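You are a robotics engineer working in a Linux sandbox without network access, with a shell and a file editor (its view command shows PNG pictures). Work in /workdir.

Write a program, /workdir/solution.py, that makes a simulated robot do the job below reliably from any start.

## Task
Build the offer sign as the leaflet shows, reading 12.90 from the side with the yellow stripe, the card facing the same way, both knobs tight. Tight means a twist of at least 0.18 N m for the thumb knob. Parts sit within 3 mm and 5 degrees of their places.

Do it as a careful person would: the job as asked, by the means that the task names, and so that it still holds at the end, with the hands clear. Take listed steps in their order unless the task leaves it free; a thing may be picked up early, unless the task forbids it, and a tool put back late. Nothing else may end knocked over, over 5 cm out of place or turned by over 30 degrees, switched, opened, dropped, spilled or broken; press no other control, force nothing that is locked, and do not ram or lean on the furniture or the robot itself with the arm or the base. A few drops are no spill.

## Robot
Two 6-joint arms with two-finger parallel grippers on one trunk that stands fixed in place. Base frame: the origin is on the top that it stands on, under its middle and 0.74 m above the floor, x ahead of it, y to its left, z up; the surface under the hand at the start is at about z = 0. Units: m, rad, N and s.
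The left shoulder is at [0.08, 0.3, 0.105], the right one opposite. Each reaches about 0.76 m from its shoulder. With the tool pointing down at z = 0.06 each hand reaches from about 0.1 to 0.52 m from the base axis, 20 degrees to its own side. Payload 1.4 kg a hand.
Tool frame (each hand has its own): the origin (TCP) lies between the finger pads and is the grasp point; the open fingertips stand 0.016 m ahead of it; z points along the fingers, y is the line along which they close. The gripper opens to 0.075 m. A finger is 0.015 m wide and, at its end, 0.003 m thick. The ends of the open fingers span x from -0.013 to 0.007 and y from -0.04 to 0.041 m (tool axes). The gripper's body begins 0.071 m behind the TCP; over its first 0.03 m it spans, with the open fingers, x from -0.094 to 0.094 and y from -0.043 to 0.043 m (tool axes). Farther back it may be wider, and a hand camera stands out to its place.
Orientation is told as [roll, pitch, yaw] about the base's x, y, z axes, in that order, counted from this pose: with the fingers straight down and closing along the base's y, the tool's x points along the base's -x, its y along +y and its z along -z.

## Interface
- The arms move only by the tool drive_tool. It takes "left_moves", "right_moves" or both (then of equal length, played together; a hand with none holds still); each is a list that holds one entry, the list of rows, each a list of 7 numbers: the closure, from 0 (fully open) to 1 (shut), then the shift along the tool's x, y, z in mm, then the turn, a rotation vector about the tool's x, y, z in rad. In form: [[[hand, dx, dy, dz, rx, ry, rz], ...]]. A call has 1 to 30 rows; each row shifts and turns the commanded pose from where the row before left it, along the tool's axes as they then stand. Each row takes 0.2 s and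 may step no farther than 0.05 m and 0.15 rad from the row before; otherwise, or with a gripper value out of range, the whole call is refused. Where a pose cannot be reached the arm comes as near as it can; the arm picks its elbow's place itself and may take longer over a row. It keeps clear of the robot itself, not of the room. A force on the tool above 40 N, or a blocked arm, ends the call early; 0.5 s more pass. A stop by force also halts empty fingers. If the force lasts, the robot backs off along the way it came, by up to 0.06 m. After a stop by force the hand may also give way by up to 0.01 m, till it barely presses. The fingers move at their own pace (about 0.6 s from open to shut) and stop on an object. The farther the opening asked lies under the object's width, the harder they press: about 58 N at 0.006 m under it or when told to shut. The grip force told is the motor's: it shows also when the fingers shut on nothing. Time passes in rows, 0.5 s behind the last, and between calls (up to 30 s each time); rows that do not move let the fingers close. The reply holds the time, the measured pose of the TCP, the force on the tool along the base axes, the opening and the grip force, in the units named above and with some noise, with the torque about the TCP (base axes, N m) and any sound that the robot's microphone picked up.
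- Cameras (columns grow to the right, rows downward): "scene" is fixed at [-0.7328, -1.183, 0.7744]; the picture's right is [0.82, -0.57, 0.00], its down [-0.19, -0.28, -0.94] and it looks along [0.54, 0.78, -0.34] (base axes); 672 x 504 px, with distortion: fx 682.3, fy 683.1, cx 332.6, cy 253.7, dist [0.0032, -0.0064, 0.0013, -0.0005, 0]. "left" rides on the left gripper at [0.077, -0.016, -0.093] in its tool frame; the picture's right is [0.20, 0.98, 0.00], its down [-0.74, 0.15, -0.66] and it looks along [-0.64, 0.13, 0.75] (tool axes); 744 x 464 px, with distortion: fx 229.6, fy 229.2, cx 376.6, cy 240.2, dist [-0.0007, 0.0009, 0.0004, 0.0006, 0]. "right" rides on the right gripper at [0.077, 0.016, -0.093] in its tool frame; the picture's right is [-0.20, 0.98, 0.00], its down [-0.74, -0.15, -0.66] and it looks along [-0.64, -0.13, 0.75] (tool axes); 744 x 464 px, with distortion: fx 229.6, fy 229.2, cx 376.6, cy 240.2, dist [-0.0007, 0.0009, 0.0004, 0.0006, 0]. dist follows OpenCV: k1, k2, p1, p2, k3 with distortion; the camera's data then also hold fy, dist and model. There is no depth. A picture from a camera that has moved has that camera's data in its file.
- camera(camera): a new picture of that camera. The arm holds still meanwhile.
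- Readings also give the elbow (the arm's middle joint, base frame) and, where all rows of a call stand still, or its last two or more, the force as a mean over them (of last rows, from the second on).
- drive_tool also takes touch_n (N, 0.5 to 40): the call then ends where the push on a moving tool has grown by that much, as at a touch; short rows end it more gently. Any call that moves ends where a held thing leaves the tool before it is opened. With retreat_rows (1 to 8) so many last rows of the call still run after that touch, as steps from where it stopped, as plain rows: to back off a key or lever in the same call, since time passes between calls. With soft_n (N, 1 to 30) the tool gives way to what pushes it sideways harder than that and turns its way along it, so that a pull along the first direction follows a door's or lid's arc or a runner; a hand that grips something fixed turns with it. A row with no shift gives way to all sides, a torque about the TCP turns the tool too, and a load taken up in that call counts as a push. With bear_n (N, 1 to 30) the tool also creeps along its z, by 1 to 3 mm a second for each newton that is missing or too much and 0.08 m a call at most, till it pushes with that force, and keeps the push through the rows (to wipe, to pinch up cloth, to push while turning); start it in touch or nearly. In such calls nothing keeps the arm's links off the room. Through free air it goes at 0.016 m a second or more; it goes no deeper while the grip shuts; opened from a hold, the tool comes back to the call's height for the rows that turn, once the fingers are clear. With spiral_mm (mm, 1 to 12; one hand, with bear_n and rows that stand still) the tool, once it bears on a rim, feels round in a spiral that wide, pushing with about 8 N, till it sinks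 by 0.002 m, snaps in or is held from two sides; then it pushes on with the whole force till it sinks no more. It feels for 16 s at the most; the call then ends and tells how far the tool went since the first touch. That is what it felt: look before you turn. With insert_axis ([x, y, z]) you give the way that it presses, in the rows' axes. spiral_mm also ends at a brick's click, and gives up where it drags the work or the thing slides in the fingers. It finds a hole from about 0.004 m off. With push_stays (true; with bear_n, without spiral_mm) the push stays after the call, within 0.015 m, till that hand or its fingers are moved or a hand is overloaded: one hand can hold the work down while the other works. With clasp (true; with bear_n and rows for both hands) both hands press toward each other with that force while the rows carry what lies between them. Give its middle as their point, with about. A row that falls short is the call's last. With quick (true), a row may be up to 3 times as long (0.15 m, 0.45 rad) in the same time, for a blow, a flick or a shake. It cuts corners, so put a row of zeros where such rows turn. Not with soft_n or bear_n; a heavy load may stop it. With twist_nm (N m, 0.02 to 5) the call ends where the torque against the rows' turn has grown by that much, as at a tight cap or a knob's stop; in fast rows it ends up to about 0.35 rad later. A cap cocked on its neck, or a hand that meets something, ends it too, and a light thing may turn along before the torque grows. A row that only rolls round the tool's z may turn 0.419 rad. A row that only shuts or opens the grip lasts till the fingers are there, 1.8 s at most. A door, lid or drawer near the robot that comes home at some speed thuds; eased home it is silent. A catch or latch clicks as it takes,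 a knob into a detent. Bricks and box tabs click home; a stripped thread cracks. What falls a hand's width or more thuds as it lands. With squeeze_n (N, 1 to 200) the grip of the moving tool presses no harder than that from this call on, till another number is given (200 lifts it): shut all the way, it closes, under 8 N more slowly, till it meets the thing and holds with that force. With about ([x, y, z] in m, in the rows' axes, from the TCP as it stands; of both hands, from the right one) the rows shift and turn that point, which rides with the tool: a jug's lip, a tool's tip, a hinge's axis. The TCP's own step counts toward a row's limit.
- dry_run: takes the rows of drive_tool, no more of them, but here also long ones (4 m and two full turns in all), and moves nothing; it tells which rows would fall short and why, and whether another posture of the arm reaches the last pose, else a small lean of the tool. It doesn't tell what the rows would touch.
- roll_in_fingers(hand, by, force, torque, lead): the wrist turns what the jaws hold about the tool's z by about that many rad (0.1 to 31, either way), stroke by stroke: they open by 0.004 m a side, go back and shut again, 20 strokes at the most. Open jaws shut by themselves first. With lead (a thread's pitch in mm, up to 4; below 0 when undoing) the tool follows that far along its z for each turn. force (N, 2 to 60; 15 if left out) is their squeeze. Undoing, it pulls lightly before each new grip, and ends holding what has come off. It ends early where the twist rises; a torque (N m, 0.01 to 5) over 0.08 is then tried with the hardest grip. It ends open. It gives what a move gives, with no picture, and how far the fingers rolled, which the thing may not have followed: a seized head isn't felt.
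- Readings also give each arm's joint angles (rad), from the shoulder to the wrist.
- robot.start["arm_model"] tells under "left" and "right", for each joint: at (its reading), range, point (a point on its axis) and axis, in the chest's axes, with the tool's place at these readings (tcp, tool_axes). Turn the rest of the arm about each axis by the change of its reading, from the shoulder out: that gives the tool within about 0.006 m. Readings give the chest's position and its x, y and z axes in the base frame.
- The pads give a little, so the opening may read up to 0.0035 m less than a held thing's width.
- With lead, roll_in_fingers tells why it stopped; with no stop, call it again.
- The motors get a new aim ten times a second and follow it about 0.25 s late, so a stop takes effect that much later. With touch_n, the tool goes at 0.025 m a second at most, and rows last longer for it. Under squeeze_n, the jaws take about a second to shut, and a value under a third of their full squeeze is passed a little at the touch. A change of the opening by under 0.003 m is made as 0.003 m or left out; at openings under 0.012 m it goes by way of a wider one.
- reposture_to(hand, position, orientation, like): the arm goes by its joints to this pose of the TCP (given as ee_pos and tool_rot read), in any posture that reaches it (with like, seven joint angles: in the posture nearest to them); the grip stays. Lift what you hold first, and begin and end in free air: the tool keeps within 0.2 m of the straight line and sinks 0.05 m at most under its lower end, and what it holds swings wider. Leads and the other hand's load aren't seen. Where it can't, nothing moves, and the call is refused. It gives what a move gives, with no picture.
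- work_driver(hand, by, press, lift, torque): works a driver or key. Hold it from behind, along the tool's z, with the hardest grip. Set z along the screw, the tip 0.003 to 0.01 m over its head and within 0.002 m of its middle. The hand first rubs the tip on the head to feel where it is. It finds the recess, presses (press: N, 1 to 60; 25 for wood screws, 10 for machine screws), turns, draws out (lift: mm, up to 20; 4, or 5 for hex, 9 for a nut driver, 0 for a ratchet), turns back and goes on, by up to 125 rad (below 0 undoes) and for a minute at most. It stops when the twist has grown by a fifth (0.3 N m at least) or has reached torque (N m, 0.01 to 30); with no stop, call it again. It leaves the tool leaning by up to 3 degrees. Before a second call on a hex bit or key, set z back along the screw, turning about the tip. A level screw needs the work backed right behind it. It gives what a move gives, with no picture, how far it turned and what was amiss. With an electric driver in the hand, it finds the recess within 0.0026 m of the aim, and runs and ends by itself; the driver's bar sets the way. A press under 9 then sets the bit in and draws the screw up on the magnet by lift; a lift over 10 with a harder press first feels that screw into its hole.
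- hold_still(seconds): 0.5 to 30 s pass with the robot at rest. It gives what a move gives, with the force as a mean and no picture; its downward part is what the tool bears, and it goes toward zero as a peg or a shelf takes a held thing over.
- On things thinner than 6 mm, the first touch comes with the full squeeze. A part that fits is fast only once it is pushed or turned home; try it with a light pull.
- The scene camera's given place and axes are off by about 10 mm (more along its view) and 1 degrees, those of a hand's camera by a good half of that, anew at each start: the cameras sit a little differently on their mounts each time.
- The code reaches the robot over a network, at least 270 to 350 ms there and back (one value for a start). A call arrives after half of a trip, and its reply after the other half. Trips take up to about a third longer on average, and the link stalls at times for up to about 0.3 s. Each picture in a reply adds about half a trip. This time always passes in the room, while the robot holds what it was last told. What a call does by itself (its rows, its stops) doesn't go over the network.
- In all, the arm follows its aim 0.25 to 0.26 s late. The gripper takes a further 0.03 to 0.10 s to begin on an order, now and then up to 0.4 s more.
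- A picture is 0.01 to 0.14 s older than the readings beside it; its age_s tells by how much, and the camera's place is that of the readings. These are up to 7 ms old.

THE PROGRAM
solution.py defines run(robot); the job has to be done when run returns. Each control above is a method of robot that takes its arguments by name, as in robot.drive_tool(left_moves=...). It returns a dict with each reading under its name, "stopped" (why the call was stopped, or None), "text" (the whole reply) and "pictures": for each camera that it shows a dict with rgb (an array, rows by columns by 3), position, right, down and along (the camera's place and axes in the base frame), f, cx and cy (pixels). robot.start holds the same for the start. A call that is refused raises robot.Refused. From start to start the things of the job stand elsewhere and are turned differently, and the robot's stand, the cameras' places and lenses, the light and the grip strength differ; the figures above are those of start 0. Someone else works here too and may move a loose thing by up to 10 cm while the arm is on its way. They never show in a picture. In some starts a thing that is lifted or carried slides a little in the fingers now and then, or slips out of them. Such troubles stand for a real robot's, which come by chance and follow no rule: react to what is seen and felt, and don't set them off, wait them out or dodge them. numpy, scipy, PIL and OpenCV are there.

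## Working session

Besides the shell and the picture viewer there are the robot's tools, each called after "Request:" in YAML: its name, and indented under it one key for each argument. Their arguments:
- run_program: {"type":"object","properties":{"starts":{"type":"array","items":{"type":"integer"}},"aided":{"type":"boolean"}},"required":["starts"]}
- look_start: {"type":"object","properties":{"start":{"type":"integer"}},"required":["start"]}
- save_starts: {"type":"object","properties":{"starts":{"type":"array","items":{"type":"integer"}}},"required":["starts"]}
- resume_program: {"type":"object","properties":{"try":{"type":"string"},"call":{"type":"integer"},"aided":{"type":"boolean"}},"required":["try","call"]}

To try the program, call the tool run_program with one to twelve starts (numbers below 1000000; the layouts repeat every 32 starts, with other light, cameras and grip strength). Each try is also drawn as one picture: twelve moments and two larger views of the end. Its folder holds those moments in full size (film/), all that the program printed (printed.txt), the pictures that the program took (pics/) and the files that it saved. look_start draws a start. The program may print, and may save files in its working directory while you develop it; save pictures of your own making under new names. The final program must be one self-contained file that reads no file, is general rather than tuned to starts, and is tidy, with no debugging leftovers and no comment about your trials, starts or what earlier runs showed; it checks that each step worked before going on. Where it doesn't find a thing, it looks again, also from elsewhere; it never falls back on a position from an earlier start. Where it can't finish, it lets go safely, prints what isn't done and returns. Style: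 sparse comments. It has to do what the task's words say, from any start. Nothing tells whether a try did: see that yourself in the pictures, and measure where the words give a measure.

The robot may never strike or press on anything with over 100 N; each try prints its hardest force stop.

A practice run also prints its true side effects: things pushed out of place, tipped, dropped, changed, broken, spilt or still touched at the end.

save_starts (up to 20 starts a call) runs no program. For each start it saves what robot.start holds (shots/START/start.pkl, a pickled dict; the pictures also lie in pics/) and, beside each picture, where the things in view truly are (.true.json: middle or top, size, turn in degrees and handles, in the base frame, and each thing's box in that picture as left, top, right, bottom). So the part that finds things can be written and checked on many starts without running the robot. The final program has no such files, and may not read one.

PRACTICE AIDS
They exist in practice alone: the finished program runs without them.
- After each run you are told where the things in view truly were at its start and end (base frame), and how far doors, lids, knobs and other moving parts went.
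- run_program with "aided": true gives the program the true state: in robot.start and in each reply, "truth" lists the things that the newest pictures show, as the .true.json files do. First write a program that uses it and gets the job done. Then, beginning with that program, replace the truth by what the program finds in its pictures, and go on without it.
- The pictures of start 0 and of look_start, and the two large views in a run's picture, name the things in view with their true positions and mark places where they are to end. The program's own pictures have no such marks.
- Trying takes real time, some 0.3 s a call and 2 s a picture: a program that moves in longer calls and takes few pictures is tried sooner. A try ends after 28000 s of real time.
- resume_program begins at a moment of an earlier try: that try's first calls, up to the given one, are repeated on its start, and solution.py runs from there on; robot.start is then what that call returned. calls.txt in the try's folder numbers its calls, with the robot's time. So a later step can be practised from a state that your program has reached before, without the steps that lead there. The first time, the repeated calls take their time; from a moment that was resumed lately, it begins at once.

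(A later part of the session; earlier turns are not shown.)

```bash
cd /workdir && sed -n 1,197p src/b_arm.py
```

```text
# ---------------------------------------------------------------- the arms

DOWN = np.diag([-1.0, 1.0, -1.0])
LOW = np.array([-2.58, -1.535, 0.035, -1.535, -1.535, -2.059])
HIGH = np.array([2.58, 2.059, 3.054, 1.535, 1.535, 2.059])
UPPER_ARM, FOREARM, WRIST_DROP = 0.264, np.array([0.245, 0, 0.06]), 0.074
ELBOW_BEND = np.arctan2(FOREARM[2], FOREARM[0])
WRIST_TO_TCP = np.array([0.044, 0, 0.1663])
STIFFNESS = np.array([80.0, 80, 80, 10, 10, 10])
FRICTION_LAG = np.array([7, 15, 14, 14, 12, 11]) * 1e-3
FULL_GAP = 0.075

# Rows of an arm's calibration: per joint an offset, a drift, sag under weight, play against the
# travel, play under weight and a gain; then the mount's and the camera's six small errors.
OFFSET, DRIFT, SAG, PLAY, SLACK, GAIN, MOUNT, LENS = range(8)
CAL_MEAN, CAL_SPREAD = np.zeros((2, 8, 6))
CAL_MEAN[SAG] = np.array([0, 0.8, 1.4, 4, 1, 0]) * 1e-3
CAL_MEAN[PLAY] = np.array([-3, -1, -0.4, -0.8, -1.5, -1.7]) * 1e-3
CAL_MEAN[MOUNT, 4] = -0.013
CAL_SPREAD[:] = np.array([[10, 12, 12, 45, 28, 45], [1, 2, 1.2, 1.5, 2.5, 2.5], [0, 0.7, 1.2, 3, 3, 3],
                          [1.5, 1, 1, 1.2, 2.5, 2], [0, 1.5, 0.5, 2, 2, 2], [3, 3, 2, 2, 4, 2],
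                          [12, 6, 4, 10, 10, 8], [5, 5, 5, 7, 7, 7]]) * 1e-3


def chain(q):
    """Joint points, joint axes and the tool's frame, counted from the shoulder."""
    q = np.moveaxis(q, -1, 0)
    swing = rot(2, q[0])
    wrist = swing @ rot(1, q[1] + q[2] + q[3] - np.pi)
    hand = wrist @ rot(0, q[4])
    R = hand @ rot(2, q[5]) @ DOWN
    shoulder = 0.02 * swing[..., 0]
    elbow = shoulder + UPPER_ARM * (swing @ rot(1, q[1]))[..., 2]
    knuckle = elbow + swing @ rot(1, q[1] + q[2] - np.pi / 2) @ FOREARM
    centre = knuckle - WRIST_DROP * wrist[..., 2]
    points = np.stack([0 * shoulder, shoulder, elbow, knuckle, centre, centre], -2)
    pitch = swing[..., 1]
    spindles = np.stack([swing[..., 2], pitch, pitch, pitch, wrist[..., 0], hand[..., 2]], -2)
    return points, spindles, frame(centre + R @ WRIST_TO_TCP, R)


def joint_angles(T):
    """Inverse of chain; NaN where the pose is out of reach."""
    centre = pos(T) - axes(T) @ WRIST_TO_TCP
    swing = np.arctan2(centre[..., 1], centre[..., 0])
    M = rot(2, -swing) @ axes(T) @ DOWN
    pitch = np.arctan2(M[..., 0, 2], M[..., 2, 2])
    r = norm(centre[..., :2]) - 0.02 + WRIST_DROP * np.sin(pitch)
    z = centre[..., 2] + WRIST_DROP * np.cos(pitch)
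    fore = norm(FOREARM)
    c = (r * r + z * z - UPPER_ARM ** 2 - fore ** 2) / (2 * UPPER_ARM * fore)
    bend = np.arccos(np.where((abs(c) < 1) & (norm(centre[..., :2]) > 0.05), c, np.nan))
    lean = np.arctan2(r, z) - np.arctan2(fore * np.sin(bend), UPPER_ARM + fore * np.cos(bend))
    elbow = bend + ELBOW_BEND
    return np.stack([swing, lean, elbow, pitch + np.pi - lean - elbow,
                     -np.arcsin(np.clip(M[..., 1, 2], -1, 1)),
                     np.arctan2(M[..., 1, 0], M[..., 1, 1])], -1)


def within_limits(q, margin=0.05):
    return ((q > LOW + margin) & (q < HIGH - margin)).all(-1) & (q[..., 2] > ELBOW_BEND + 0.2)


def weight_torque(q):
    points, spindles, tool = chain(q)
    centres = np.concatenate([(points[..., 1:5, :] + points[..., 2:, :]) / 2,
                              apply(tool, [[-0.04, 0, -0.095]])], -2)
    weights = -9.81 * np.array([1.47, 0.98, 0.47, 0.35, 0.6])
    borne = np.triu(np.ones((6, 6)))[:, 1:] * weights
    levers = borne @ centres - borne.sum(1)[:, None] * points
    return (np.cross(levers, EZ) * spindles).sum(-1)


def finger_thickness(z):
    return np.interp(z, [-0.053, -0.012, 0.016], [0.0245, 0.0072, 0.0023])


FINGER_BACK = np.array([[-53, -48, -39, -29, -14, 16], [-91, -72, -56, -45, -30, -6]]) * MM


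def finger_back(z):
    return np.interp(z, *FINGER_BACK)


def finger_balls():
    """Balls (x, y, z, radius) that fill a finger, with small ones along its edges; y counts from the pad."""
    balls = []
    for z in np.array([14.5, 9, 3, -4, -12, -21, -31, -43, -60]) * MM:
        r = finger_thickness(z) / 2
        back, front = finger_back(z + r / 3) + r, 0.007 - r
        count = int((front - back) / max(1.8 * r, 0.007)) + 2
        balls += [(x, r, z, r) for x in np.linspace(back, front, count)]
    balls += [(finger_back(z) + 0.0015, 0.0015, z, 0.0015) for z in np.arange(0.006, -0.016, -0.004)]
    balls += [(0.0055, 0.0015, z, 0.0015) for z in np.arange(-0.002, -0.025, -0.006)]
    balls += [(0.005, finger_thickness(z) - 0.002, z, 0.003) for z in np.arange(-0.025, -0.06, -0.008)]
    for x in np.arange(-0.031, -0.09, -0.0065):
        z = np.interp(x, *FINGER_BACK[::-1])
        balls += [(x + 0.002, y, z - 0.003, 0.0035) for y in (0.0055, finger_thickness(z) - 0.002)]
    return np.array(balls)


FINGER, LIMB_BALLS = finger_balls(), 13
PALM = np.vstack([grid(np.linspace(-0.085, -0.003, 6), [-0.034, -0.016, 0, 0.016, 0.034], [-0.079], [0.0105]),
                  grid([-0.022, -0.011, 0], [-0.018, -0.006, 0.006, 0.018], [-0.07], [0.008]),
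                  grid([-0.044], [0], [-0.105, -0.13, -0.16, -0.19], [0.033]),
                  [(x, -0.003 - 0.17 * x, -0.111, 0.007) for x in np.arange(0, 0.07, 0.011)],
                  [(0.088, -0.019, -0.106, 0.017)]])


def pose_told(reply, name):
    turn = Rotation.from_euler("xyz", reply[name + "_tool_rot"]).as_matrix()
    return frame(reply[name + "_ee_pos"], turn @ DOWN)


def camera_told(shot):
    return frame(shot["position"], exp_rot(log_rot(np.array([shot["right"], shot["down"], shot["along"]]).T)))


class Arm:
    """An arm's state as read, and its true shape as far as the pictures have told it."""

    def __init__(self, name, index):
        self.name, self.side = name, 1 if name == "left" else -1
        self.home = np.array([0.06, 0.3 * self.side, 0.105])
        self.cal, self.slots = CAL_MEAN.copy(), index + np.arange(CAL_MEAN.size).reshape(8, 6)
        self.q = self.aim = self.goal = None
        self.way, self.lean, self.seen_at, self.bias = np.zeros((4, 6))
        self.lag = FRICTION_LAG.copy()
        self.gap, self.closure, self.held, self.held_gap = FULL_GAP, 0.0, None, 0.0

    def has_lost(self):
        return self.held is not None and self.gap < 0.45 * self.held_gap

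    def read(self, reply):
        q = np.array(reply[self.name + "_joint angles"])[[0, 1, 3, 4, 5, 6]]
        self.q = (q - [0, 0, 0, 0, np.pi / 2, 0]) * [-self.side, 1, 1, 1, self.side, self.side]
        self.gap = reply[self.name + "_finger_gap"]
        self.read_pose(pose_told(reply, self.name))

    def read_pose(self, T):
        """A told pose has finer steps than the told joint angles."""
        q = joint_angles(shifted(T, -self.home))
        if abs(q - self.q).max() < 0.1:
            self.q = q

    def terms(self, q, way):
        torque, one = weight_torque(q), np.ones_like(q)
        return np.stack([one, one, torque, way * one, np.tanh(torque / 0.03),
                         q - [0, 0.5, 1.3, 1, 0, 0]], -2)

    def error(self, q, way):
        return (self.terms(q, way) * self.cal[:MOUNT]).sum(-2)

    def mount(self):
        return nudged(frame(self.home), self.cal[MOUNT])

    def lens(self):
        s = self.side
        R = np.array([[0.2028 * s, 0.9792, 0], [-0.7388, 0.153 * s, -0.6563],
                      [-0.6427, 0.1331 * s, 0.7545]]).T
        return nudged(frame([0.0775, -0.0168 * s, -0.0938], exp_rot(log_rot(R))), self.cal[LENS])

    def links(self, q=None, way=0):
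        if q is None:
            q, way = self.q, self.way
        points, spindles, tool = chain(q + self.error(q, way))
        mount = self.mount()
        return apply(mount, points), spindles @ axes(mount).T, mount @ tool

    def tool(self, q=None, way=0):
        return self.links(q, way)[2]

    def solve(self, T, way=0):
        """The readings at which the tool truly stands at T."""
        q = joint_angles(inv(self.mount()) @ T)
        return q - self.error(q - self.cal[OFFSET], way)

    def jacobian(self, q, way=0):
        points, spindles, _ = self.links(q, way)
        return np.vstack([np.cross(points, spindles).T, spindles.T])

    def balls(self, q, gap):
        """Centres and radii of balls that fill the arm, the fingers first."""
        points, spindles, tool = self.links(q)
        hand = np.vstack([FINGER, FINGER * [1, -1, 1, 1], PALM * [1, self.side, 1, 1]])
        spread = np.repeat([EY / 2, -EY / 2, 0 * EY], [len(FINGER), len(FINGER), len(PALM)], 0)
        shoulder, elbow, knuckle, centre = np.moveaxis(points[..., 1:5, :], -2, 0)
        bow = unit(np.cross(knuckle - elbow, spindles[..., 2, :]))
        motor = spindles[..., 4, :]
        limbs = [(shoulder + t * (elbow - shoulder), 0.048) for t in (0.4, 0.6, 0.8, 1)]
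        limbs += [(elbow + t * (knuckle - elbow) + 0.045 * (1 - t) * bow, 0.04)
                  for t in (0.2, 0.36, 0.52, 0.68, 0.84)]
        limbs += [(knuckle, 0.048), (centre + 0.045 * motor, 0.036), (centre + 0.08 * motor, 0.039),
                  ((knuckle + centre) / 2 + 0.04 * motor, 0.036)]
        centres = np.concatenate([apply(tool, hand[:, :3] + np.multiply.outer(gap, spread)),
                                  np.stack([c for c, _ in limbs], -2)], -2)
        return centres, np.r_[hand[:, 3], [r for _, r in limbs]]
```

```bash
cd /workdir && export OMP_NUM_THREADS=1 && cat > src/q_rake.py <<'E'
# ---------------------------------------------------------------- sliding things to where they can be grasped

Stroke = namedtuple("Stroke", "cost arm poses press pushed")
# How far past the thing's middle and under its top the fingertips go, their push, the stroke's length and a cost.
RAKINGS = [(past, 0.007, 0, past + length, 10 * past - 15 * length) for past, length in grid([0.024, 0.034, 0.048], [0.04, 0.1])]
RAKINGS.append((0.007, -0.002, 4, 0.035, 3))
# A stroke's angles off the line to the shoulder; the hand's swings, pitches and rolls; the least room for the hand.
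DRAWING = [0, -0.3, 0.3, -0.6, 0.6], grid(np.arange(-0.6, 0.61, 0.15), np.arange(0.3, 1, 0.08), [-1.6, 0, 1.6]), 0.008
FREEING = np.arange(-10, 10) * np.pi / 10, grid([-1.2, -0.6, 0, 0.6, 1.2], [-0.3, 0.1, 0.4, 0.7], np.arange(-2.4, 2.5, 0.6)), 0.004


class Raker(Turner):
    """Slides what lies too far away or too cramped to be grasped over the table, with the shut fingers behind it or on it."""

    def rake_strokes(self, arm, thing, low, veers, attitudes, least):
        """The best stroke for each direction and way of raking."""
        fixed, (swing, pitch, roll) = self.obstacles(low), attitudes.T
        offsets = [0, -0.2, 0.2, -0.35, 0.35] if thing in self.rails else [0]
        berth = min(0.015, gaps_to_boxes(apply(thing.T, thing.shape.rim), 0, fixed).min() - 0.002)
        for offset, veer, raking in itertools.product(offsets, veers, RAKINGS):
            past, depth, press, length, cost = raking
            spot = apply(thing.T, offset * thing.shape.size * EX) * [1, 1, 2]
            bearing = np.arctan2(*(spot - arm.home)[1::-1])
            pull = -length * rot(2, bearing + veer)[:, 0]
            swept = apply(shifted(thing.T, np.outer(np.linspace(0.2, 0.9, 8), pull)), thing.shape.rim)
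            turns = rot(2, bearing + swing) @ rot(1, -pitch) @ rot(2, roll) @ DOWN
            stages = np.array([0.03 * EZ, 0 * EZ, pull / 2, pull, pull + 0.03 * EZ])[:, None]
            poses = frame(spot - past * unit(pull) - depth * EZ + stages - turns @ TIP, turns)
            q = arm.solve(poses)
            room = 1.0 * (within_limits(q).all(0) & (gaps_to_boxes(swept, 0, fixed).min() > berth))
            for stage, boxes in zip(q, [self.obstacles([thing] if press else [])] * 2 + [fixed] * 3):
                left = room > least
                room[left] = np.minimum(room[left], self.clearance(arm, stage[left], 0, boxes, working=True, alone=True))
            pushed = [each for each in low if each is not thing and gaps_to_boxes(swept, 0, each.boxes()).min() < 0.01]
            costs = (cost + abs(pitch) + abs(swing) / 2 + ramp(room, 0.025, least) + ramp(q[1, :, 2] - ELBOW_BEND, 0.7, 0.2)
                     + 3 * norm(spot - arm.home) - 2 * abs(offset) + min(abs(veer), 0.6) + 2 * len(pushed))
            if (room > least).any():
                k = np.where(room > least, costs, np.inf).argmin()
                yield Stroke(costs[k], arm, poses[:, k], press, pushed)

    def frees(self, thing, stroke):
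        """Whether a stroke leaves a thing where it can be grasped."""
        end = shifted(thing.T, 0.7 * (pos(stroke.poses[3]) - pos(stroke.poses[1])))
        return sum(np.isfinite(self.hold_costs(arm, thing, lifted(end))).sum() for arm in self.arms) >= 4

    def best_stroke(self, thing):
        low = [each for each in self.loose_things() if each in (thing, *self.rails, *self.knobs)]

        def strokes(kind):
            found = [stroke for arm in self.arms if thing.T[2, 3] < 0.02 for stroke in self.rake_strokes(arm, thing, low, *kind)]
            return sorted(found, key=lambda stroke: stroke.cost)

        return next(iter(strokes(DRAWING) or filter(partial(self.frees, thing), strokes(FREEING)[:40])), None)

E
sed -n '/    def rake(self/,$p' bak/src_039/q_rake.py >> src/q_rake.py
cd dev; timeout 280 python cramp.py tile 0 1 2 3; timeout 280 python cramp.py knob 0 1 2 3
```

```text
0 [108.1, -116.9] [ 0. -1.  0.] room 7.3 n 0 stroke (np.float64(6.5), 4, [34.5, 5.8, 0.0]) 1s
0 [-37.9, -102.2] [ 0. -1.  0.] room 13.0 n 1 stroke (np.float64(3.6), 0, [-146.2, -23.3, 0.0]) 2s
0 [51.6, -88.2] [ 0. -1.  0.] room 13.6 n 0 stroke (np.float64(2.7), 0, [132.1, -22.5, 0.0]) 2s
2 [-16.4, -115.3] [ 0. -1.  0.] room 10.8 n 1 stroke (np.float64(5.2), 4, [-23.3, 26.2, 0.0]) 2s
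2 [33.2, -97.2] [ 0. -1.  0.] room 23.6 n 0 stroke None 3s
2 [6.5, -112.5] [ 0. -1.  0.] room 12.6 n 0 stroke None 2s
2 [47.0, -110.5] [-1.  0.  0.] room 3.6 n 0 stroke (np.float64(5.5), 4, [9.5, 33.7, 0.0]) 4s
2 [41.2, -106.8] [ 0. -1.  0.] room 17.8 n 0 stroke None 2s
2 [25.9, -82.4] [ 0. -1.  0.] room 5.2 n 0 stroke (np.float64(3.9), 0, [-85.9, -19.2, 0.0]) 2s
[100, 9, 3]
0 [-37.9, -102.2] [0.  0.7 0.7] room 25.0 n 0 stroke (np.float64(2.8), 0, [-122.5, -19.5, 0.0]) 4s
0 [-43.1, 171.1] [0. 1. 0.] room 1.5 n 0 stroke (np.float64(1.0), 0, [133.7, -8.3, 0.0]) 3s
0 [82.7, 63.9] [ 0.  0. -1.] room 2.7 n 1 stroke (np.float64(6.6), 4, [34.4, 6.2, 0.0]) 0s
0 [-81.7, -87.7] [0. 1. 0.] room 3.7 n 1 stroke (np.float64(2.4), 0, [87.8, -5.3, 0.0]) 1s
0 [1.3, 168.9] [0. 1. 0.] room 4.7 n 0 stroke (np.float64(0.8), 0, [-145.6, 26.4, 0.0]) 3s
1 [-28.8, 63.6] [ 0.  0. -1.] room 2.9 n 2 stroke (np.float64(1.7), 0, [133.9, 5.4, 0.0]) 4s
1 [65.2, 144.3] [ 0.  0. -1.] room 1.9 n 1 stroke (np.float64(2.0), 0, [-133.6, -10.4, 0.0]) 5s
2 [-18.5, 75.2] [0.  0.7 0.7] room 9.2 n 0 stroke (np.float64(0.9), 0, [133.7, -8.2, 0.0]) 1s
2 [27.7, -132.7] [0. 0. 1.] room 4.5 n 0 stroke None 2s
2 [6.5, -112.5] [0.  0.7 0.7] room 21.7 n 0 stroke None 2s
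2 [-77.8, 72.0] [ 0.  0. -1.] room 4.5 n 0 stroke (np.float64(0.8), 0, [-132.7, -18.6, 0.0]) 2s
2 [-2.1, 82.6] [0. 1. 0.] room 6.6 n 0 stroke (np.float64(0.9), 0, [123.0, -15.5, 0.0]) 3s
2 [-42.8, 78.3] [0. 0. 1.] room 4.7 n 0 stroke (np.float64(1.0), 0, [134.0, 2.5, 0.0]) 2s
2 [103.2, -141.1] [0. 0. 1.] room 4.5 n 0 stroke None 3s
2 [20.4, 68.0] [0. 1. 0.] room 9.6 n 2 stroke (np.float64(0.6), 0, [133.1, 15.3, 0.0]) 2s
[100, 15, 3]
```

```bash
cd /workdir && export OMP_NUM_THREADS=1 && python - <<'E'
import sys; sys.path.insert(0,'tools')
from ed import *
rep('q_rake','''        berth = min(0.015, gaps_to_boxes(apply(thing.T, thing.shape.rim), 0, fixed).min() - 0.002)
''','''        gaps = [gaps_to_boxes(apply(thing.T, thing.shape.rim), 0, [box]).min() for box in fixed]
        banks = [(T, half - max(0.017 - gap, 0) * (EX + EY)) for (T, half), gap in zip(fixed, gaps)]
''',1)
rep('q_rake','(gaps_to_boxes(swept, 0, fixed).min() > berth)','(gaps_to_boxes(swept, 0, banks).min() > 0.015)',1)
rep('q_rake','"""The best stroke for each direction and way of raking."""','"""The best stroke for each direction and way of raking. A thing may slide along what it already lies against."""',1)
E
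cat > dev/r_res.py <<'E'
def run(robot):
    robot,job=resume('/workdir/runs/039_start230/fail.pkl',robot,Builder)
    for a in job.arms: job.drive.anchor(a,a.q)
    t=[k for k in job.tiles if k.name=='tile 2'][0]
    try: job.install(t,tile_seats(job.rails[0],'2'));print('DONE')
    except Exception as e: print('FAILED',repr(e));say(traceback.format_exc());dump(job,'fail.pkl')
    job.clear_hands()
E
python tools/build.py dev/common.py dev/r_res.py; cd dev; timeout 280 python cramp.py knob 2; tail -4 ../runs/039_start230/calls.txt
```

```text
2 [32.5, 87.0] [0. 1. 0.] room 12.1 n 0 stroke (np.float64(7.6), 4, [34.7, -4.2, 0.0]) 1s
2 [-37.9, -102.2] [0.  0.7 0.7] room 35.0 n 2 stroke (np.float64(0.8), 0, [-122.5, -19.5, 0.0]) 3s
2 [-1.6, 81.6] [ 0.  0. -1.] room 8.9 n 1 stroke (np.float64(0.6), 0, [131.6, 25.0, 0.0]) 1s
2 [-41.5, 78.2] [ 0.  0. -1.] room 4.9 n 0 stroke (np.float64(1.0), 0, [134.0, 2.0, 0.0]) 1s
2 [82.7, 63.9] [ 0.  0. -1.] room 2.7 n 2 stroke (np.float64(6.6), 4, [34.4, 6.2, 0.0]) 0s
2 [-56.8, 71.4] [0. 0. 1.] room 8.5 n 0 stroke (np.float64(0.6), 0, [133.6, 9.9, 0.0]) 2s
[25, 6, 0]
320 732.6 s drive_tool
321 732.9 s camera
322 737.5 s reposture_to
323 741.4 s drive_tool
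```

Request:
resume_program:
  try: "039_start230"
  call: 321
  aided: true

```text
start 230: the program ran to its end; ended at 963 s after 98 calls; force stops 0; side effects: none; picture: runs/040_start230/film.png
truly, at the start (base frame, m): tile rail middle [0.445, 0.396, 0.007], turned 115.0 degrees; card rail middle [0.579, 0.257, 0.01], turned -135.0 degrees; top rail middle [0.647, 0.254, 0.006], turned -135.0 degrees; sign post middle [0.463, 0.066, 0.091], turned -156.0 degrees; sign post middle [0.408, 0.042, 0.091], turned -156.0 degrees; offer card middle [0.453, 0.013, 0.043], turned -156.0 degrees; figure one tile middle [0.327, -0.047, 0.025], turned -168.0 degrees; figure two tile middle [0.147, -0.151, 0.025], turned 74.0 degrees; decimal point tile middle [0.223, -0.065, 0.025], turned 7.0 degrees; figure nine tile middle [0.282, -0.203, 0.025], turned -162.0 degrees; figure zero tile middle [0.045, 0.079, 0.025], turned 19.0 degrees; thumb knob middle [0.677, -0.011, 0.01], turned 120.0 degrees; thumb knob middle [0.45, 0.24, 0.01], turned 6.0 degrees; sign base middle [0.283, 0.141, 0.018], turned -135.0 degrees; offer sign leaflet middle [0.392, -0.289, 0.133], turned -135.0 degrees; post holder middle [0.443, 0.035, 0.012], turned -156.0 degrees
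truly, at the end (base frame, m): tile rail middle [0.282, 0.142, 0.047], turned 45.0 degrees; card rail middle [0.579, 0.257, 0.01], turned -135.0 degrees; top rail middle [0.647, 0.254, 0.006], turned -135.0 degrees; sign post middle [0.353, 0.212, 0.099], turned -135.0 degrees; sign post middle [0.212, 0.071, 0.099], turned -135.0 degrees; offer card middle [0.453, 0.013, 0.043], turned -156.0 degrees; figure one tile middle [0.327, -0.047, 0.025], turned -168.0 degrees; figure two tile middle [0.303, 0.162, 0.073], turned -137.0 degrees; decimal point tile middle [0.285, 0.143, 0.073], turned -135.0 degrees; figure nine tile middle [0.282, -0.203, 0.025], turned -162.0 degrees; figure zero tile middle [0.045, 0.079, 0.025], turned 19.0 degrees; thumb knob middle [0.677, -0.011, 0.01], turned 120.0 degrees; thumb knob middle [0.45, 0.24, 0.01], turned 6.0 degrees; offer sign leaflet middle [0.392, -0.289, 0.133], turned -135.0 degrees
DONE
```

```bash
cd /workdir && export OMP_NUM_THREADS=1 && grep -v ODD runs/040_start230/log.txt | grep "plan\|trouble\|gap\|found" | cut -c1-150; cat > dev/r_res.py <<'E'
def run(robot):
    robot,job=resume('/workdir/runs/039_start230/fail.pkl',robot,Builder)
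    for a in job.arms: job.drive.anchor(a,a.q)
    t=[k for k in job.tiles if k.name=='tile 2'][0]
    low=[each for each in job.loose_things() if each in (t,*job.rails,*job.knobs)]
    ss=sorted([s for a in job.arms for s in job.rake_strokes(a,t,low,*FREEING)],key=lambda s:s.cost)
    s=next(filter(partial(job.frees,t),ss));print(len(ss),s.cost,s.press,pos(s.poses[3])-pos(s.poses[1]))
    try:
        job.lost=job.rake(t,s)
        job.install(t,tile_seats(job.rails[0],'2'));print('DONE')
    except Exception as e: print('FAILED',repr(e));say(traceback.format_exc());dump(job,'fail.pkl')
    job.clear_hands()
E
python tools/build.py dev/common.py dev/r_res.py
```

```text
 323 plan [5.8076 1.     0.     0.    ] tile 2 bel [-153.1, -21.3, 7.8] tilt [182.6, -983.2] yaw -169.5 err [1.0, -0.1, 0.8] 0.5 t90
 335 gap 0.0491
 353 gap 0.0135
 371 plan [1.0433 1.     1.     0.    ] tile 2 bel [186.9, 84.9, 25.0] tilt [0.0, -0.0] yaw 108.3 err [0.3, 1.4, -0.0] -0.7 t0
 385 gap 0.0134
```

Request:
resume_program:
  try: "039_start230"
  call: 321
  aided: true

```text
start 230: the program ran to its end; ended at 1047 s after 130 calls; force stops 0; side effects: none; picture: runs/041_start230/film.png
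truly, at the start (base frame, m): tile rail middle [0.445, 0.396, 0.007], turned 115.0 degrees; card rail middle [0.579, 0.257, 0.01], turned -135.0 degrees; top rail middle [0.647, 0.254, 0.006], turned -135.0 degrees; sign post middle [0.463, 0.066, 0.091], turned -156.0 degrees; sign post middle [0.408, 0.042, 0.091], turned -156.0 degrees; offer card middle [0.453, 0.013, 0.043], turned -156.0 degrees; figure one tile middle [0.327, -0.047, 0.025], turned -168.0 degrees; figure two tile middle [0.147, -0.151, 0.025], turned 74.0 degrees; decimal point tile middle [0.223, -0.065, 0.025], turned 7.0 degrees; figure nine tile middle [0.282, -0.203, 0.025], turned -162.0 degrees; figure zero tile middle [0.045, 0.079, 0.025], turned 19.0 degrees; thumb knob middle [0.677, -0.011, 0.01], turned 120.0 degrees; thumb knob middle [0.45, 0.24, 0.01], turned 6.0 degrees; sign base middle [0.283, 0.141, 0.018], turned -135.0 degrees; offer sign leaflet middle [0.392, -0.289, 0.133], turned -135.0 degrees; post holder middle [0.443, 0.035, 0.012], turned -156.0 degrees
truly, at the end (base frame, m): tile rail middle [0.283, 0.141, 0.047], turned 45.0 degrees; card rail middle [0.579, 0.257, 0.01], turned -135.0 degrees; top rail middle [0.647, 0.254, 0.006], turned -135.0 degrees; sign post middle [0.353, 0.212, 0.099], turned -135.0 degrees; sign post middle [0.212, 0.071, 0.099], turned -135.0 degrees; offer card middle [0.453, 0.013, 0.043], turned -156.0 degrees; figure one tile middle [0.327, -0.047, 0.025], turned -168.0 degrees; figure two tile middle [0.303, 0.161, 0.073], turned -135.0 degrees; decimal point tile middle [0.284, 0.142, 0.073], turned -135.0 degrees; figure nine tile middle [0.282, -0.203, 0.025], turned -162.0 degrees; figure zero tile middle [0.045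, 0.079, 0.025], turned 19.0 degrees; thumb knob middle [0.677, -0.011, 0.01], turned 120.0 degrees; thumb knob middle [0.45, 0.24, 0.01], turned 6.0 degrees; offer sign leaflet middle [0.392, -0.289, 0.133], turned -135.0 degrees
26 1.171167443337151 0 [-0.10929406  0.09979383  0.        ]
DONE
```

```bash
cd /workdir && grep -v ODD runs/041_start230/log.txt | grep "rake\|landed\|dragged\|plan\|trouble\|gap\|found" | cut -c1-150; sed -n 1,40p src/a_geom.py; cat src/i_drive.py src/p_knobs.py
```

```text
 323 rake left [1.1712 0.     0.148  0.    ] tile 2 bel [-153.1, -21.3, 7.8] tilt [182.6, -983.2] yaw -169.5 err [1.0, -0.1, 0.8] 0.5 t90
 329 landed [ -6.7  -1.4 -45.5] tile 2 bel [-153.6, -21.0, 7.3] tilt [183.1, -983.1] yaw -169.4 err [0.6, 0.2, 0.3] 0.6 t90
 330 dragged [ -5.9  -2.2 -47.9] tile 2 bel [-153.6, -21.0, 7.3] tilt [183.1, -983.1] yaw -169.4 err [0.6, 0.2, 0.3] 0.6 t90
 332 dragged [ 10.8   4.5 100.6] tile 2 bel [-153.6, -21.0, 7.3] tilt [183.1, -983.1] yaw -169.4
 361 found None tile 2 bel [-110.6, -112.7, 7.6] tilt [810.4, -585.8] yaw -125.9 err [0.4, -0.3, 0.6] 0.1 t90
 361 plan [3.3615 1.     0.     0.    ] tile 2 bel [-110.6, -112.7, 7.6] tilt [810.4, -585.8] yaw -125.9 err [0.4, -0.3, 0.6] 0.1 t90
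 373 gap 0.0342
 393 gap 0.0134
 409 plan [1.5646 1.     1.     0.    ] tile 2 bel [161.0, 119.9, 25.0] tilt [0.9, 0.1] yaw -152.5 err [-0.2, 1.1, 0.0] 0.5 t0
 422 gap 0.0133
"""Build the offer sign: posts, tile rail, 12.90, card rail, card, top rail and two knobs."""
import copy
import itertools
from collections import namedtuple
from contextlib import suppress
from functools import cache, cached_property, partial

import cv2
import numpy as np
from scipy.linalg import block_diag
from scipy.optimize import linear_sum_assignment
from scipy.spatial.transform import Rotation

EX, EY, EZ = np.eye(3)
MM = 0.001
RNG = np.random.default_rng(0)


class Failure(Exception):
    """The job can't be finished."""


class OutOfReach(Failure):
    """A thing can neither be grasped nor drawn nearer."""


class RowUpset(Failure):
    """A tile that had been fitted has left its place."""


class Trouble(Failure):
    """A step did not work out; the job looks again and tries anew."""


class Astray(Trouble):
    """A thing is not where it was taken to be."""

    def __init__(self, thing):
        super().__init__(f"the {thing.name} is not where it was")
        self.thing = thing
# ---------------------------------------------------------------- driving

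def rows_through(q):
    poses = chain(q)[2]
    steps = inv(poses[:-1]) @ poses[1:]
    return np.c_[pos(steps) / MM, log_rot(axes(steps))]


class Driver:
    """Sends joint paths as rows, leading each joint by the lag that its friction causes."""

    def __init__(self, robot, arms):
        self.robot, self.arms, self.reply = robot, arms, None
        self.take(robot.hold_still(seconds=1.5))
        self.tool_from_camera = {arm: inv(camera_told(robot.camera(camera=arm.name)["pictures"][arm.name]))
                                 @ pose_told(self.reply, arm.name) for arm in arms}

    def take(self, reply):
        self.reply = reply
        for arm in self.arms:
            arm.read(reply)
        return reply

    def picture(self, arm):
        shot = self.robot.camera(camera=arm.name)["pictures"][arm.name]
        arm.read_pose(camera_told(shot) @ self.tool_from_camera[arm])
        return Picture(arm, self.arms, shot)

    def anchor(self, arm, aim):
        """Rows only add to the commanded pose, and one that falls short offsets it; this sets it outright."""
        for q in (aim, arm.q):
            T = shifted(chain(q)[2], arm.home)
            like = np.insert(q * [-arm.side, 1, 1, 1, arm.side, arm.side] + [0, 0, 0, 0, np.pi / 2, 0], 2, 0)
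            angles = Rotation.from_matrix(axes(T) @ DOWN).as_euler("xyz")
            with suppress(self.robot.Refused):
                self.take(self.robot.reposture_to(hand=arm.name, position=pos(T).tolist(),
                                                  orientation=angles.tolist(), like=like.tolist()))
                break
        arm.aim, arm.goal, arm.lean = q.copy(), arm.q.copy(), np.zeros(6)

    def send(self, arm, aims, rest=2, **options):
        path = [arm.aim]
        for aim in np.clip([*aims] + [aims[-1]] * rest, LOW + 0.004, HIGH - 0.004):
            for count in itertools.count(1):
                rows = rows_through(np.linspace(path[-1], aim, count + 1))
                if norm(rows[:, :3]).max() < 49 and norm(rows[:, 3:]).max() < 0.148:
                    break
            path += list(np.linspace(path[-1], aim, count + 1)[1:])
        path, later = np.array(path[:31]), path[31:]
        rows = np.c_[np.full(len(path) - 1, arm.closure), rows_through(path)].round(9)
        self.command(arm, moves=[rows.tolist()], **options)
        arm.aim = path[-1]
        if "out of reach" in self.reply["text"]:
            self.anchor(arm, arm.q)
        if later:
            self.send(arm, later, 0, **options)

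    def command(self, arm, moves, **options):
        try:
            stopped = self.take(self.robot.drive_tool(**{arm.name + "_moves": moves}, **options))["stopped"]
        except self.robot.Refused as refusal:
            stopped = refusal
        if stopped or arm.has_lost():
            self.anchor(arm, arm.q)
            raise Astray(arm.held) if arm.has_lost() else Trouble(f"the {arm.name} arm stopped: {stopped}")

    def allows(self, arm, q):
        """Whether the robot's guard against touching its own body lets an arm take a posture."""
        rows = np.c_[np.zeros(12), rows_through(np.linspace(arm.aim, q, 13))].round(9)
        with suppress(self.robot.Refused):
            text = self.robot.dry_run(**{arm.name + "_moves": [rows.tolist()]})["text"]
            return not ("robot's body" in text and "no clear posture" in text)
        return True

    def follow(self, arm, goals, push=None, rest=2, **options):
        """Take the joints through goals. With push, a lead for their aims, the hand is meant to touch."""
        aims, start, end = [], arm.q, goals[-1]
        busy = abs(np.array(goals) - start).max(0) > 0.0015
        for goal in goals:
            step = goal - arm.goal
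            arm.lean = busy * np.where(abs(step) > 1e-4, np.sign(step), arm.lean)
            arm.way = np.clip(arm.way + busy * step / 0.002, -1, 1)
            aims.append(self.neutral(arm, goal) + arm.lean * arm.lag)
            arm.goal = goal
        self.send(arm, np.array(aims) + (0 if push is None else push), rest, **options)
        beyond = chain(arm.q)[2][2, 3] < chain(end)[2][2, 3]
        if push is None or beyond and not np.any(push):
            miss = np.clip(end - arm.q, -0.012, 0.012) * abs(arm.lean) * (abs(arm.q - start) > 0.002)
            arm.bias = np.clip(arm.bias + 0.4 * miss, -0.02, 0.02)
            arm.lag = np.clip(arm.lag + 0.25 * miss * arm.lean, 0.5 * FRICTION_LAG, 1.8 * FRICTION_LAG)
        arm.goal = arm.q.copy()

    def travel(self, arm, corners):
        if abs(corners[-1] - arm.q).max() > 0.5:
            self.anchor(arm, arm.q)
        goals, last = [], arm.goal
        for corner in corners:
            poses = chain(np.linspace(last, corner, 9))[2]
            steps = between(poses[:-1], poses[1:])
            count = 3 + int(8 * max(norm(steps[:, :3]).max() / 0.04, norm(steps[:, 3:]).max() / 0.13))
            pace = np.minimum(np.minimum(np.arange(count), np.arange(count)[::-1]) * 0.45 + 0.25, 1)
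            goals += list(last + (corner - last) * (pace.cumsum() / pace.sum())[:, None])
            last = corner
        self.follow(arm, goals)

    def rise(self, arm):
        """Straight up from wherever the hand is, pitching it only as far as the wrist needs."""
        T = chain(arm.q)[2]
        pitches = exp_rot(np.arange(0, 1.2, 0.03)[:, None] * -chain(arm.q)[1][1])
        goals = []
        for lift in np.arange(0.02, max(0.245 - T[2, 3], 0.03), 0.02):
            q = joint_angles(frame(pos(T) + lift * EZ, pitches @ axes(T)))
            goals += list(q[within_limits(q)][:1])
        self.anchor(arm, goals[0] if goals else arm.q)
        if goals:
            self.follow(arm, goals)

    def reach(self, arm, poses):
        """Joint goals that take the tool through poses."""
        way = np.clip(arm.way + (arm.solve(poses[-1], arm.way) - arm.q) / 0.002, -1, 1)
        goals = arm.solve(np.array(poses), way)
        if not within_limits(goals, -0.01).all():
            raise Trouble(f"out of the {arm.name} arm's reach")
        return goals

    def line(self, arm, T, pace=0.004, push=None, **options):
        """Straight to T, at so many metres a row."""
        start = arm.tool()
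        step = between(start, T)
        count = int(max(norm(step[:3]), norm(step[3:]) / 8) / pace) + 2
        self.follow(arm, self.reach(arm, nudged(start, step * np.linspace(0, 1, count + 1)[1:, None])), push, **options)

    def lead(self, arm, q, force, point):
        """How far the aims must lead for the hand to push with force at a point of the tool's frame."""
        return arm.jacobian(q).T @ np.r_[force, np.cross(apply(arm.tool(q), point), force)] / STIFFNESS

    def neutral(self, arm, q):
        """The aim that would hold the arm at q if its joints had no friction."""
        return q + arm.bias + (self.lead(arm, q, arm.held.shape.weight * EZ, pos(arm.held.T)) if arm.held else 0)

    def settle(self, arm, T, points, tolerance, tries=6):
        """Jog sticking joints with short pulses till points of the tool lie as they would at T."""
        extra = np.full(6, 0.005)
        for _ in range(tries):
            if norm(apply(arm.tool(), points) - apply(T, points)).max() < tolerance:
                return True
            goal, start = self.reach(arm, [T])[0], arm.q
            way = np.sign(goal - start) * (abs(goal - start) > [0.001, 0.001, 0.001, 0.0015, 0.0015, 0.002])
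            self.send(arm, self.neutral(arm, goal) + np.outer([1, 0], way * (arm.lag + extra)), rest=1)
            share = (arm.q - start) * way / np.maximum(abs(goal - start), 1e-4)
            extra += abs(way) * np.select([share < 0.3, share > 1.6], [0.003, -0.003], 0)
            arm.way = np.clip(arm.way + (arm.q - start) / 0.002, -1, 1)
            arm.goal, arm.lean = arm.q.copy(), np.zeros(6)
        return False

    def grip(self, arm, gap, squeeze=200):
        arm.closure, arm.lean = float(np.clip(1 - gap / FULL_GAP, 0, 1)), np.zeros(6)
        self.send(arm, [self.neutral(arm, arm.q)], rest=4 if gap else 8, squeeze_n=squeeze)
        arm.goal = arm.q.copy()
# ---------------------------------------------------------------- turning the knobs

KNOB_GAP, LIGHT_GRIP, TIGHT = 0.04, 8, 0.32
SINKING = np.array([0, 0, 0.6, 0, 0, 0]) * 1e-3


class Turner(Handler):
    """Runs a knob down with a grip that slips when it seats, then twists it tight by the wrist's torque."""

    def stroke_for(self, knob):
        """The arm, its grasp and the yaws of the longest clockwise stroke about the knob."""
        boxes, yaws, strokes = self.obstacles([knob]), np.arange(0, -4 * np.pi, -0.1), []
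        for arm, tilt in itertools.product(self.arms, np.arange(-0.8, 0.81, 0.1)):
            grasp = frame(0.004 * EZ, rot(1, tilt) @ DOWN) @ frame(-0.009 * EZ)
            q = arm.solve(frame(pos(knob.T), rot(2, yaws)) @ grasp)
            free = within_limits(q, 0.08)
            free[free] = self.clearance(arm, q[free], KNOB_GAP, boxes, working=True, alone=True) > TIGHTEST
            runs = np.split(np.arange(len(yaws)), np.flatnonzero(np.diff(free)) + 1)
            strokes += [(0.1 * len(run) - abs(tilt), arm, grasp, yaws[run]) for run in runs if free[run].sum() > 6]
        if not strokes:
            raise Failure("a knob is out of reach for turning")
        return max(strokes, key=lambda stroke: stroke[0])[1:]

    def twist(self, arm, knob, step):
        """Turn on about the knob in small steps, giving the wrist's torque about the upright after each."""
        start, centre = arm.tool(), frame(pos(knob.T))
        for k in itertools.count(1):
            goals = self.drive.reach(arm, [centre @ frame(R=rot(2, -step * k)) @ inv(centre) @ start])
            self.drive.follow(arm, goals, push=1e-9)
            arm.goal = goals[-1]
            yield self.drive.reply[arm.name + "_wrist_torque"][2]

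    def twists_tight(self, arm, knob, idle, room):
        """Twist the firmly held knob for as long as it resists; whether it took the torque wanted."""
        last = 0
        for k, torque in zip(range(int(room / 0.04)), self.twist(arm, knob, 0.04)):
            note("twist", torque - idle, None)
            if min(torque - idle, last + 0.05) > TIGHT:
                return True
            if k >= 3 and torque - idle < 0.08:
                break
            last = torque - idle
        return False

    def tighten(self, knob):
        (arm, grasp, yaws), drive = self.stroke_for(knob), self.drive
        note("stroke " + arm.name, [yaws[0], yaws[-1], grasp[2, 0]], knob)
        self.park(self.other(arm))
        drive.grip(arm, KNOB_GAP)
        knob.T = frame(pos(knob.T), rot(2, yaws[0]))
        self.approach(arm, knob, grasp)
        idle, tight = np.median(list(itertools.islice(self.twist(arm, knob, 0.04), 6))[2:]), False
        note("idle", idle, None)

        def tools(angles):
            return frame(pos(knob.T), rot(2, angles)) @ grasp

        drive.line(arm, tools(yaws[0]))
        for turns in np.arange(0, 11, (yaws[0] - yaws[-1]) / 2 / np.pi):
            self.loosen(knob, knob.scatter(SINKING))
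            self.look(arm)
            note("turn %.1f" % turns, None, knob)
            drive.settle(arm, tools(yaws[0]), 0.009 * EZ[None], 0.0012, tries=2)
            firm = turns > 4 or knob.T[2, 3] < KNOB_HOME + 0.001
            drive.grip(arm, 0, 200 if firm else LIGHT_GRIP)
            if arm.gap < 0.02:
                drive.grip(arm, KNOB_GAP)
                self.withdraw(arm, knob)
                raise Astray(knob)
            tight = firm and self.twists_tight(arm, knob, idle, min(yaws[0] - yaws[-1], 0.8))
            if tight:
                break
            goals = drive.reach(arm, tools(yaws[2 * firm:]))
            drive.follow(arm, goals, np.array([drive.lead(arm, q, -3 * EZ, TIP) for q in goals]), squeeze_n=LIGHT_GRIP)
            drive.grip(arm, KNOB_GAP)
            drive.follow(arm, drive.reach(arm, tools(yaws[::-1])))
        drive.grip(arm, KNOB_GAP)
        self.withdraw(arm, knob)
        self.loosen(knob, knob.scatter(SINKING))
        self.look(arm)
        note("turned", None, knob)
        if not tight or knob.T[2, 3] > KNOB_HOME + 0.003:
            raise Trouble("the knob does not tighten")
```

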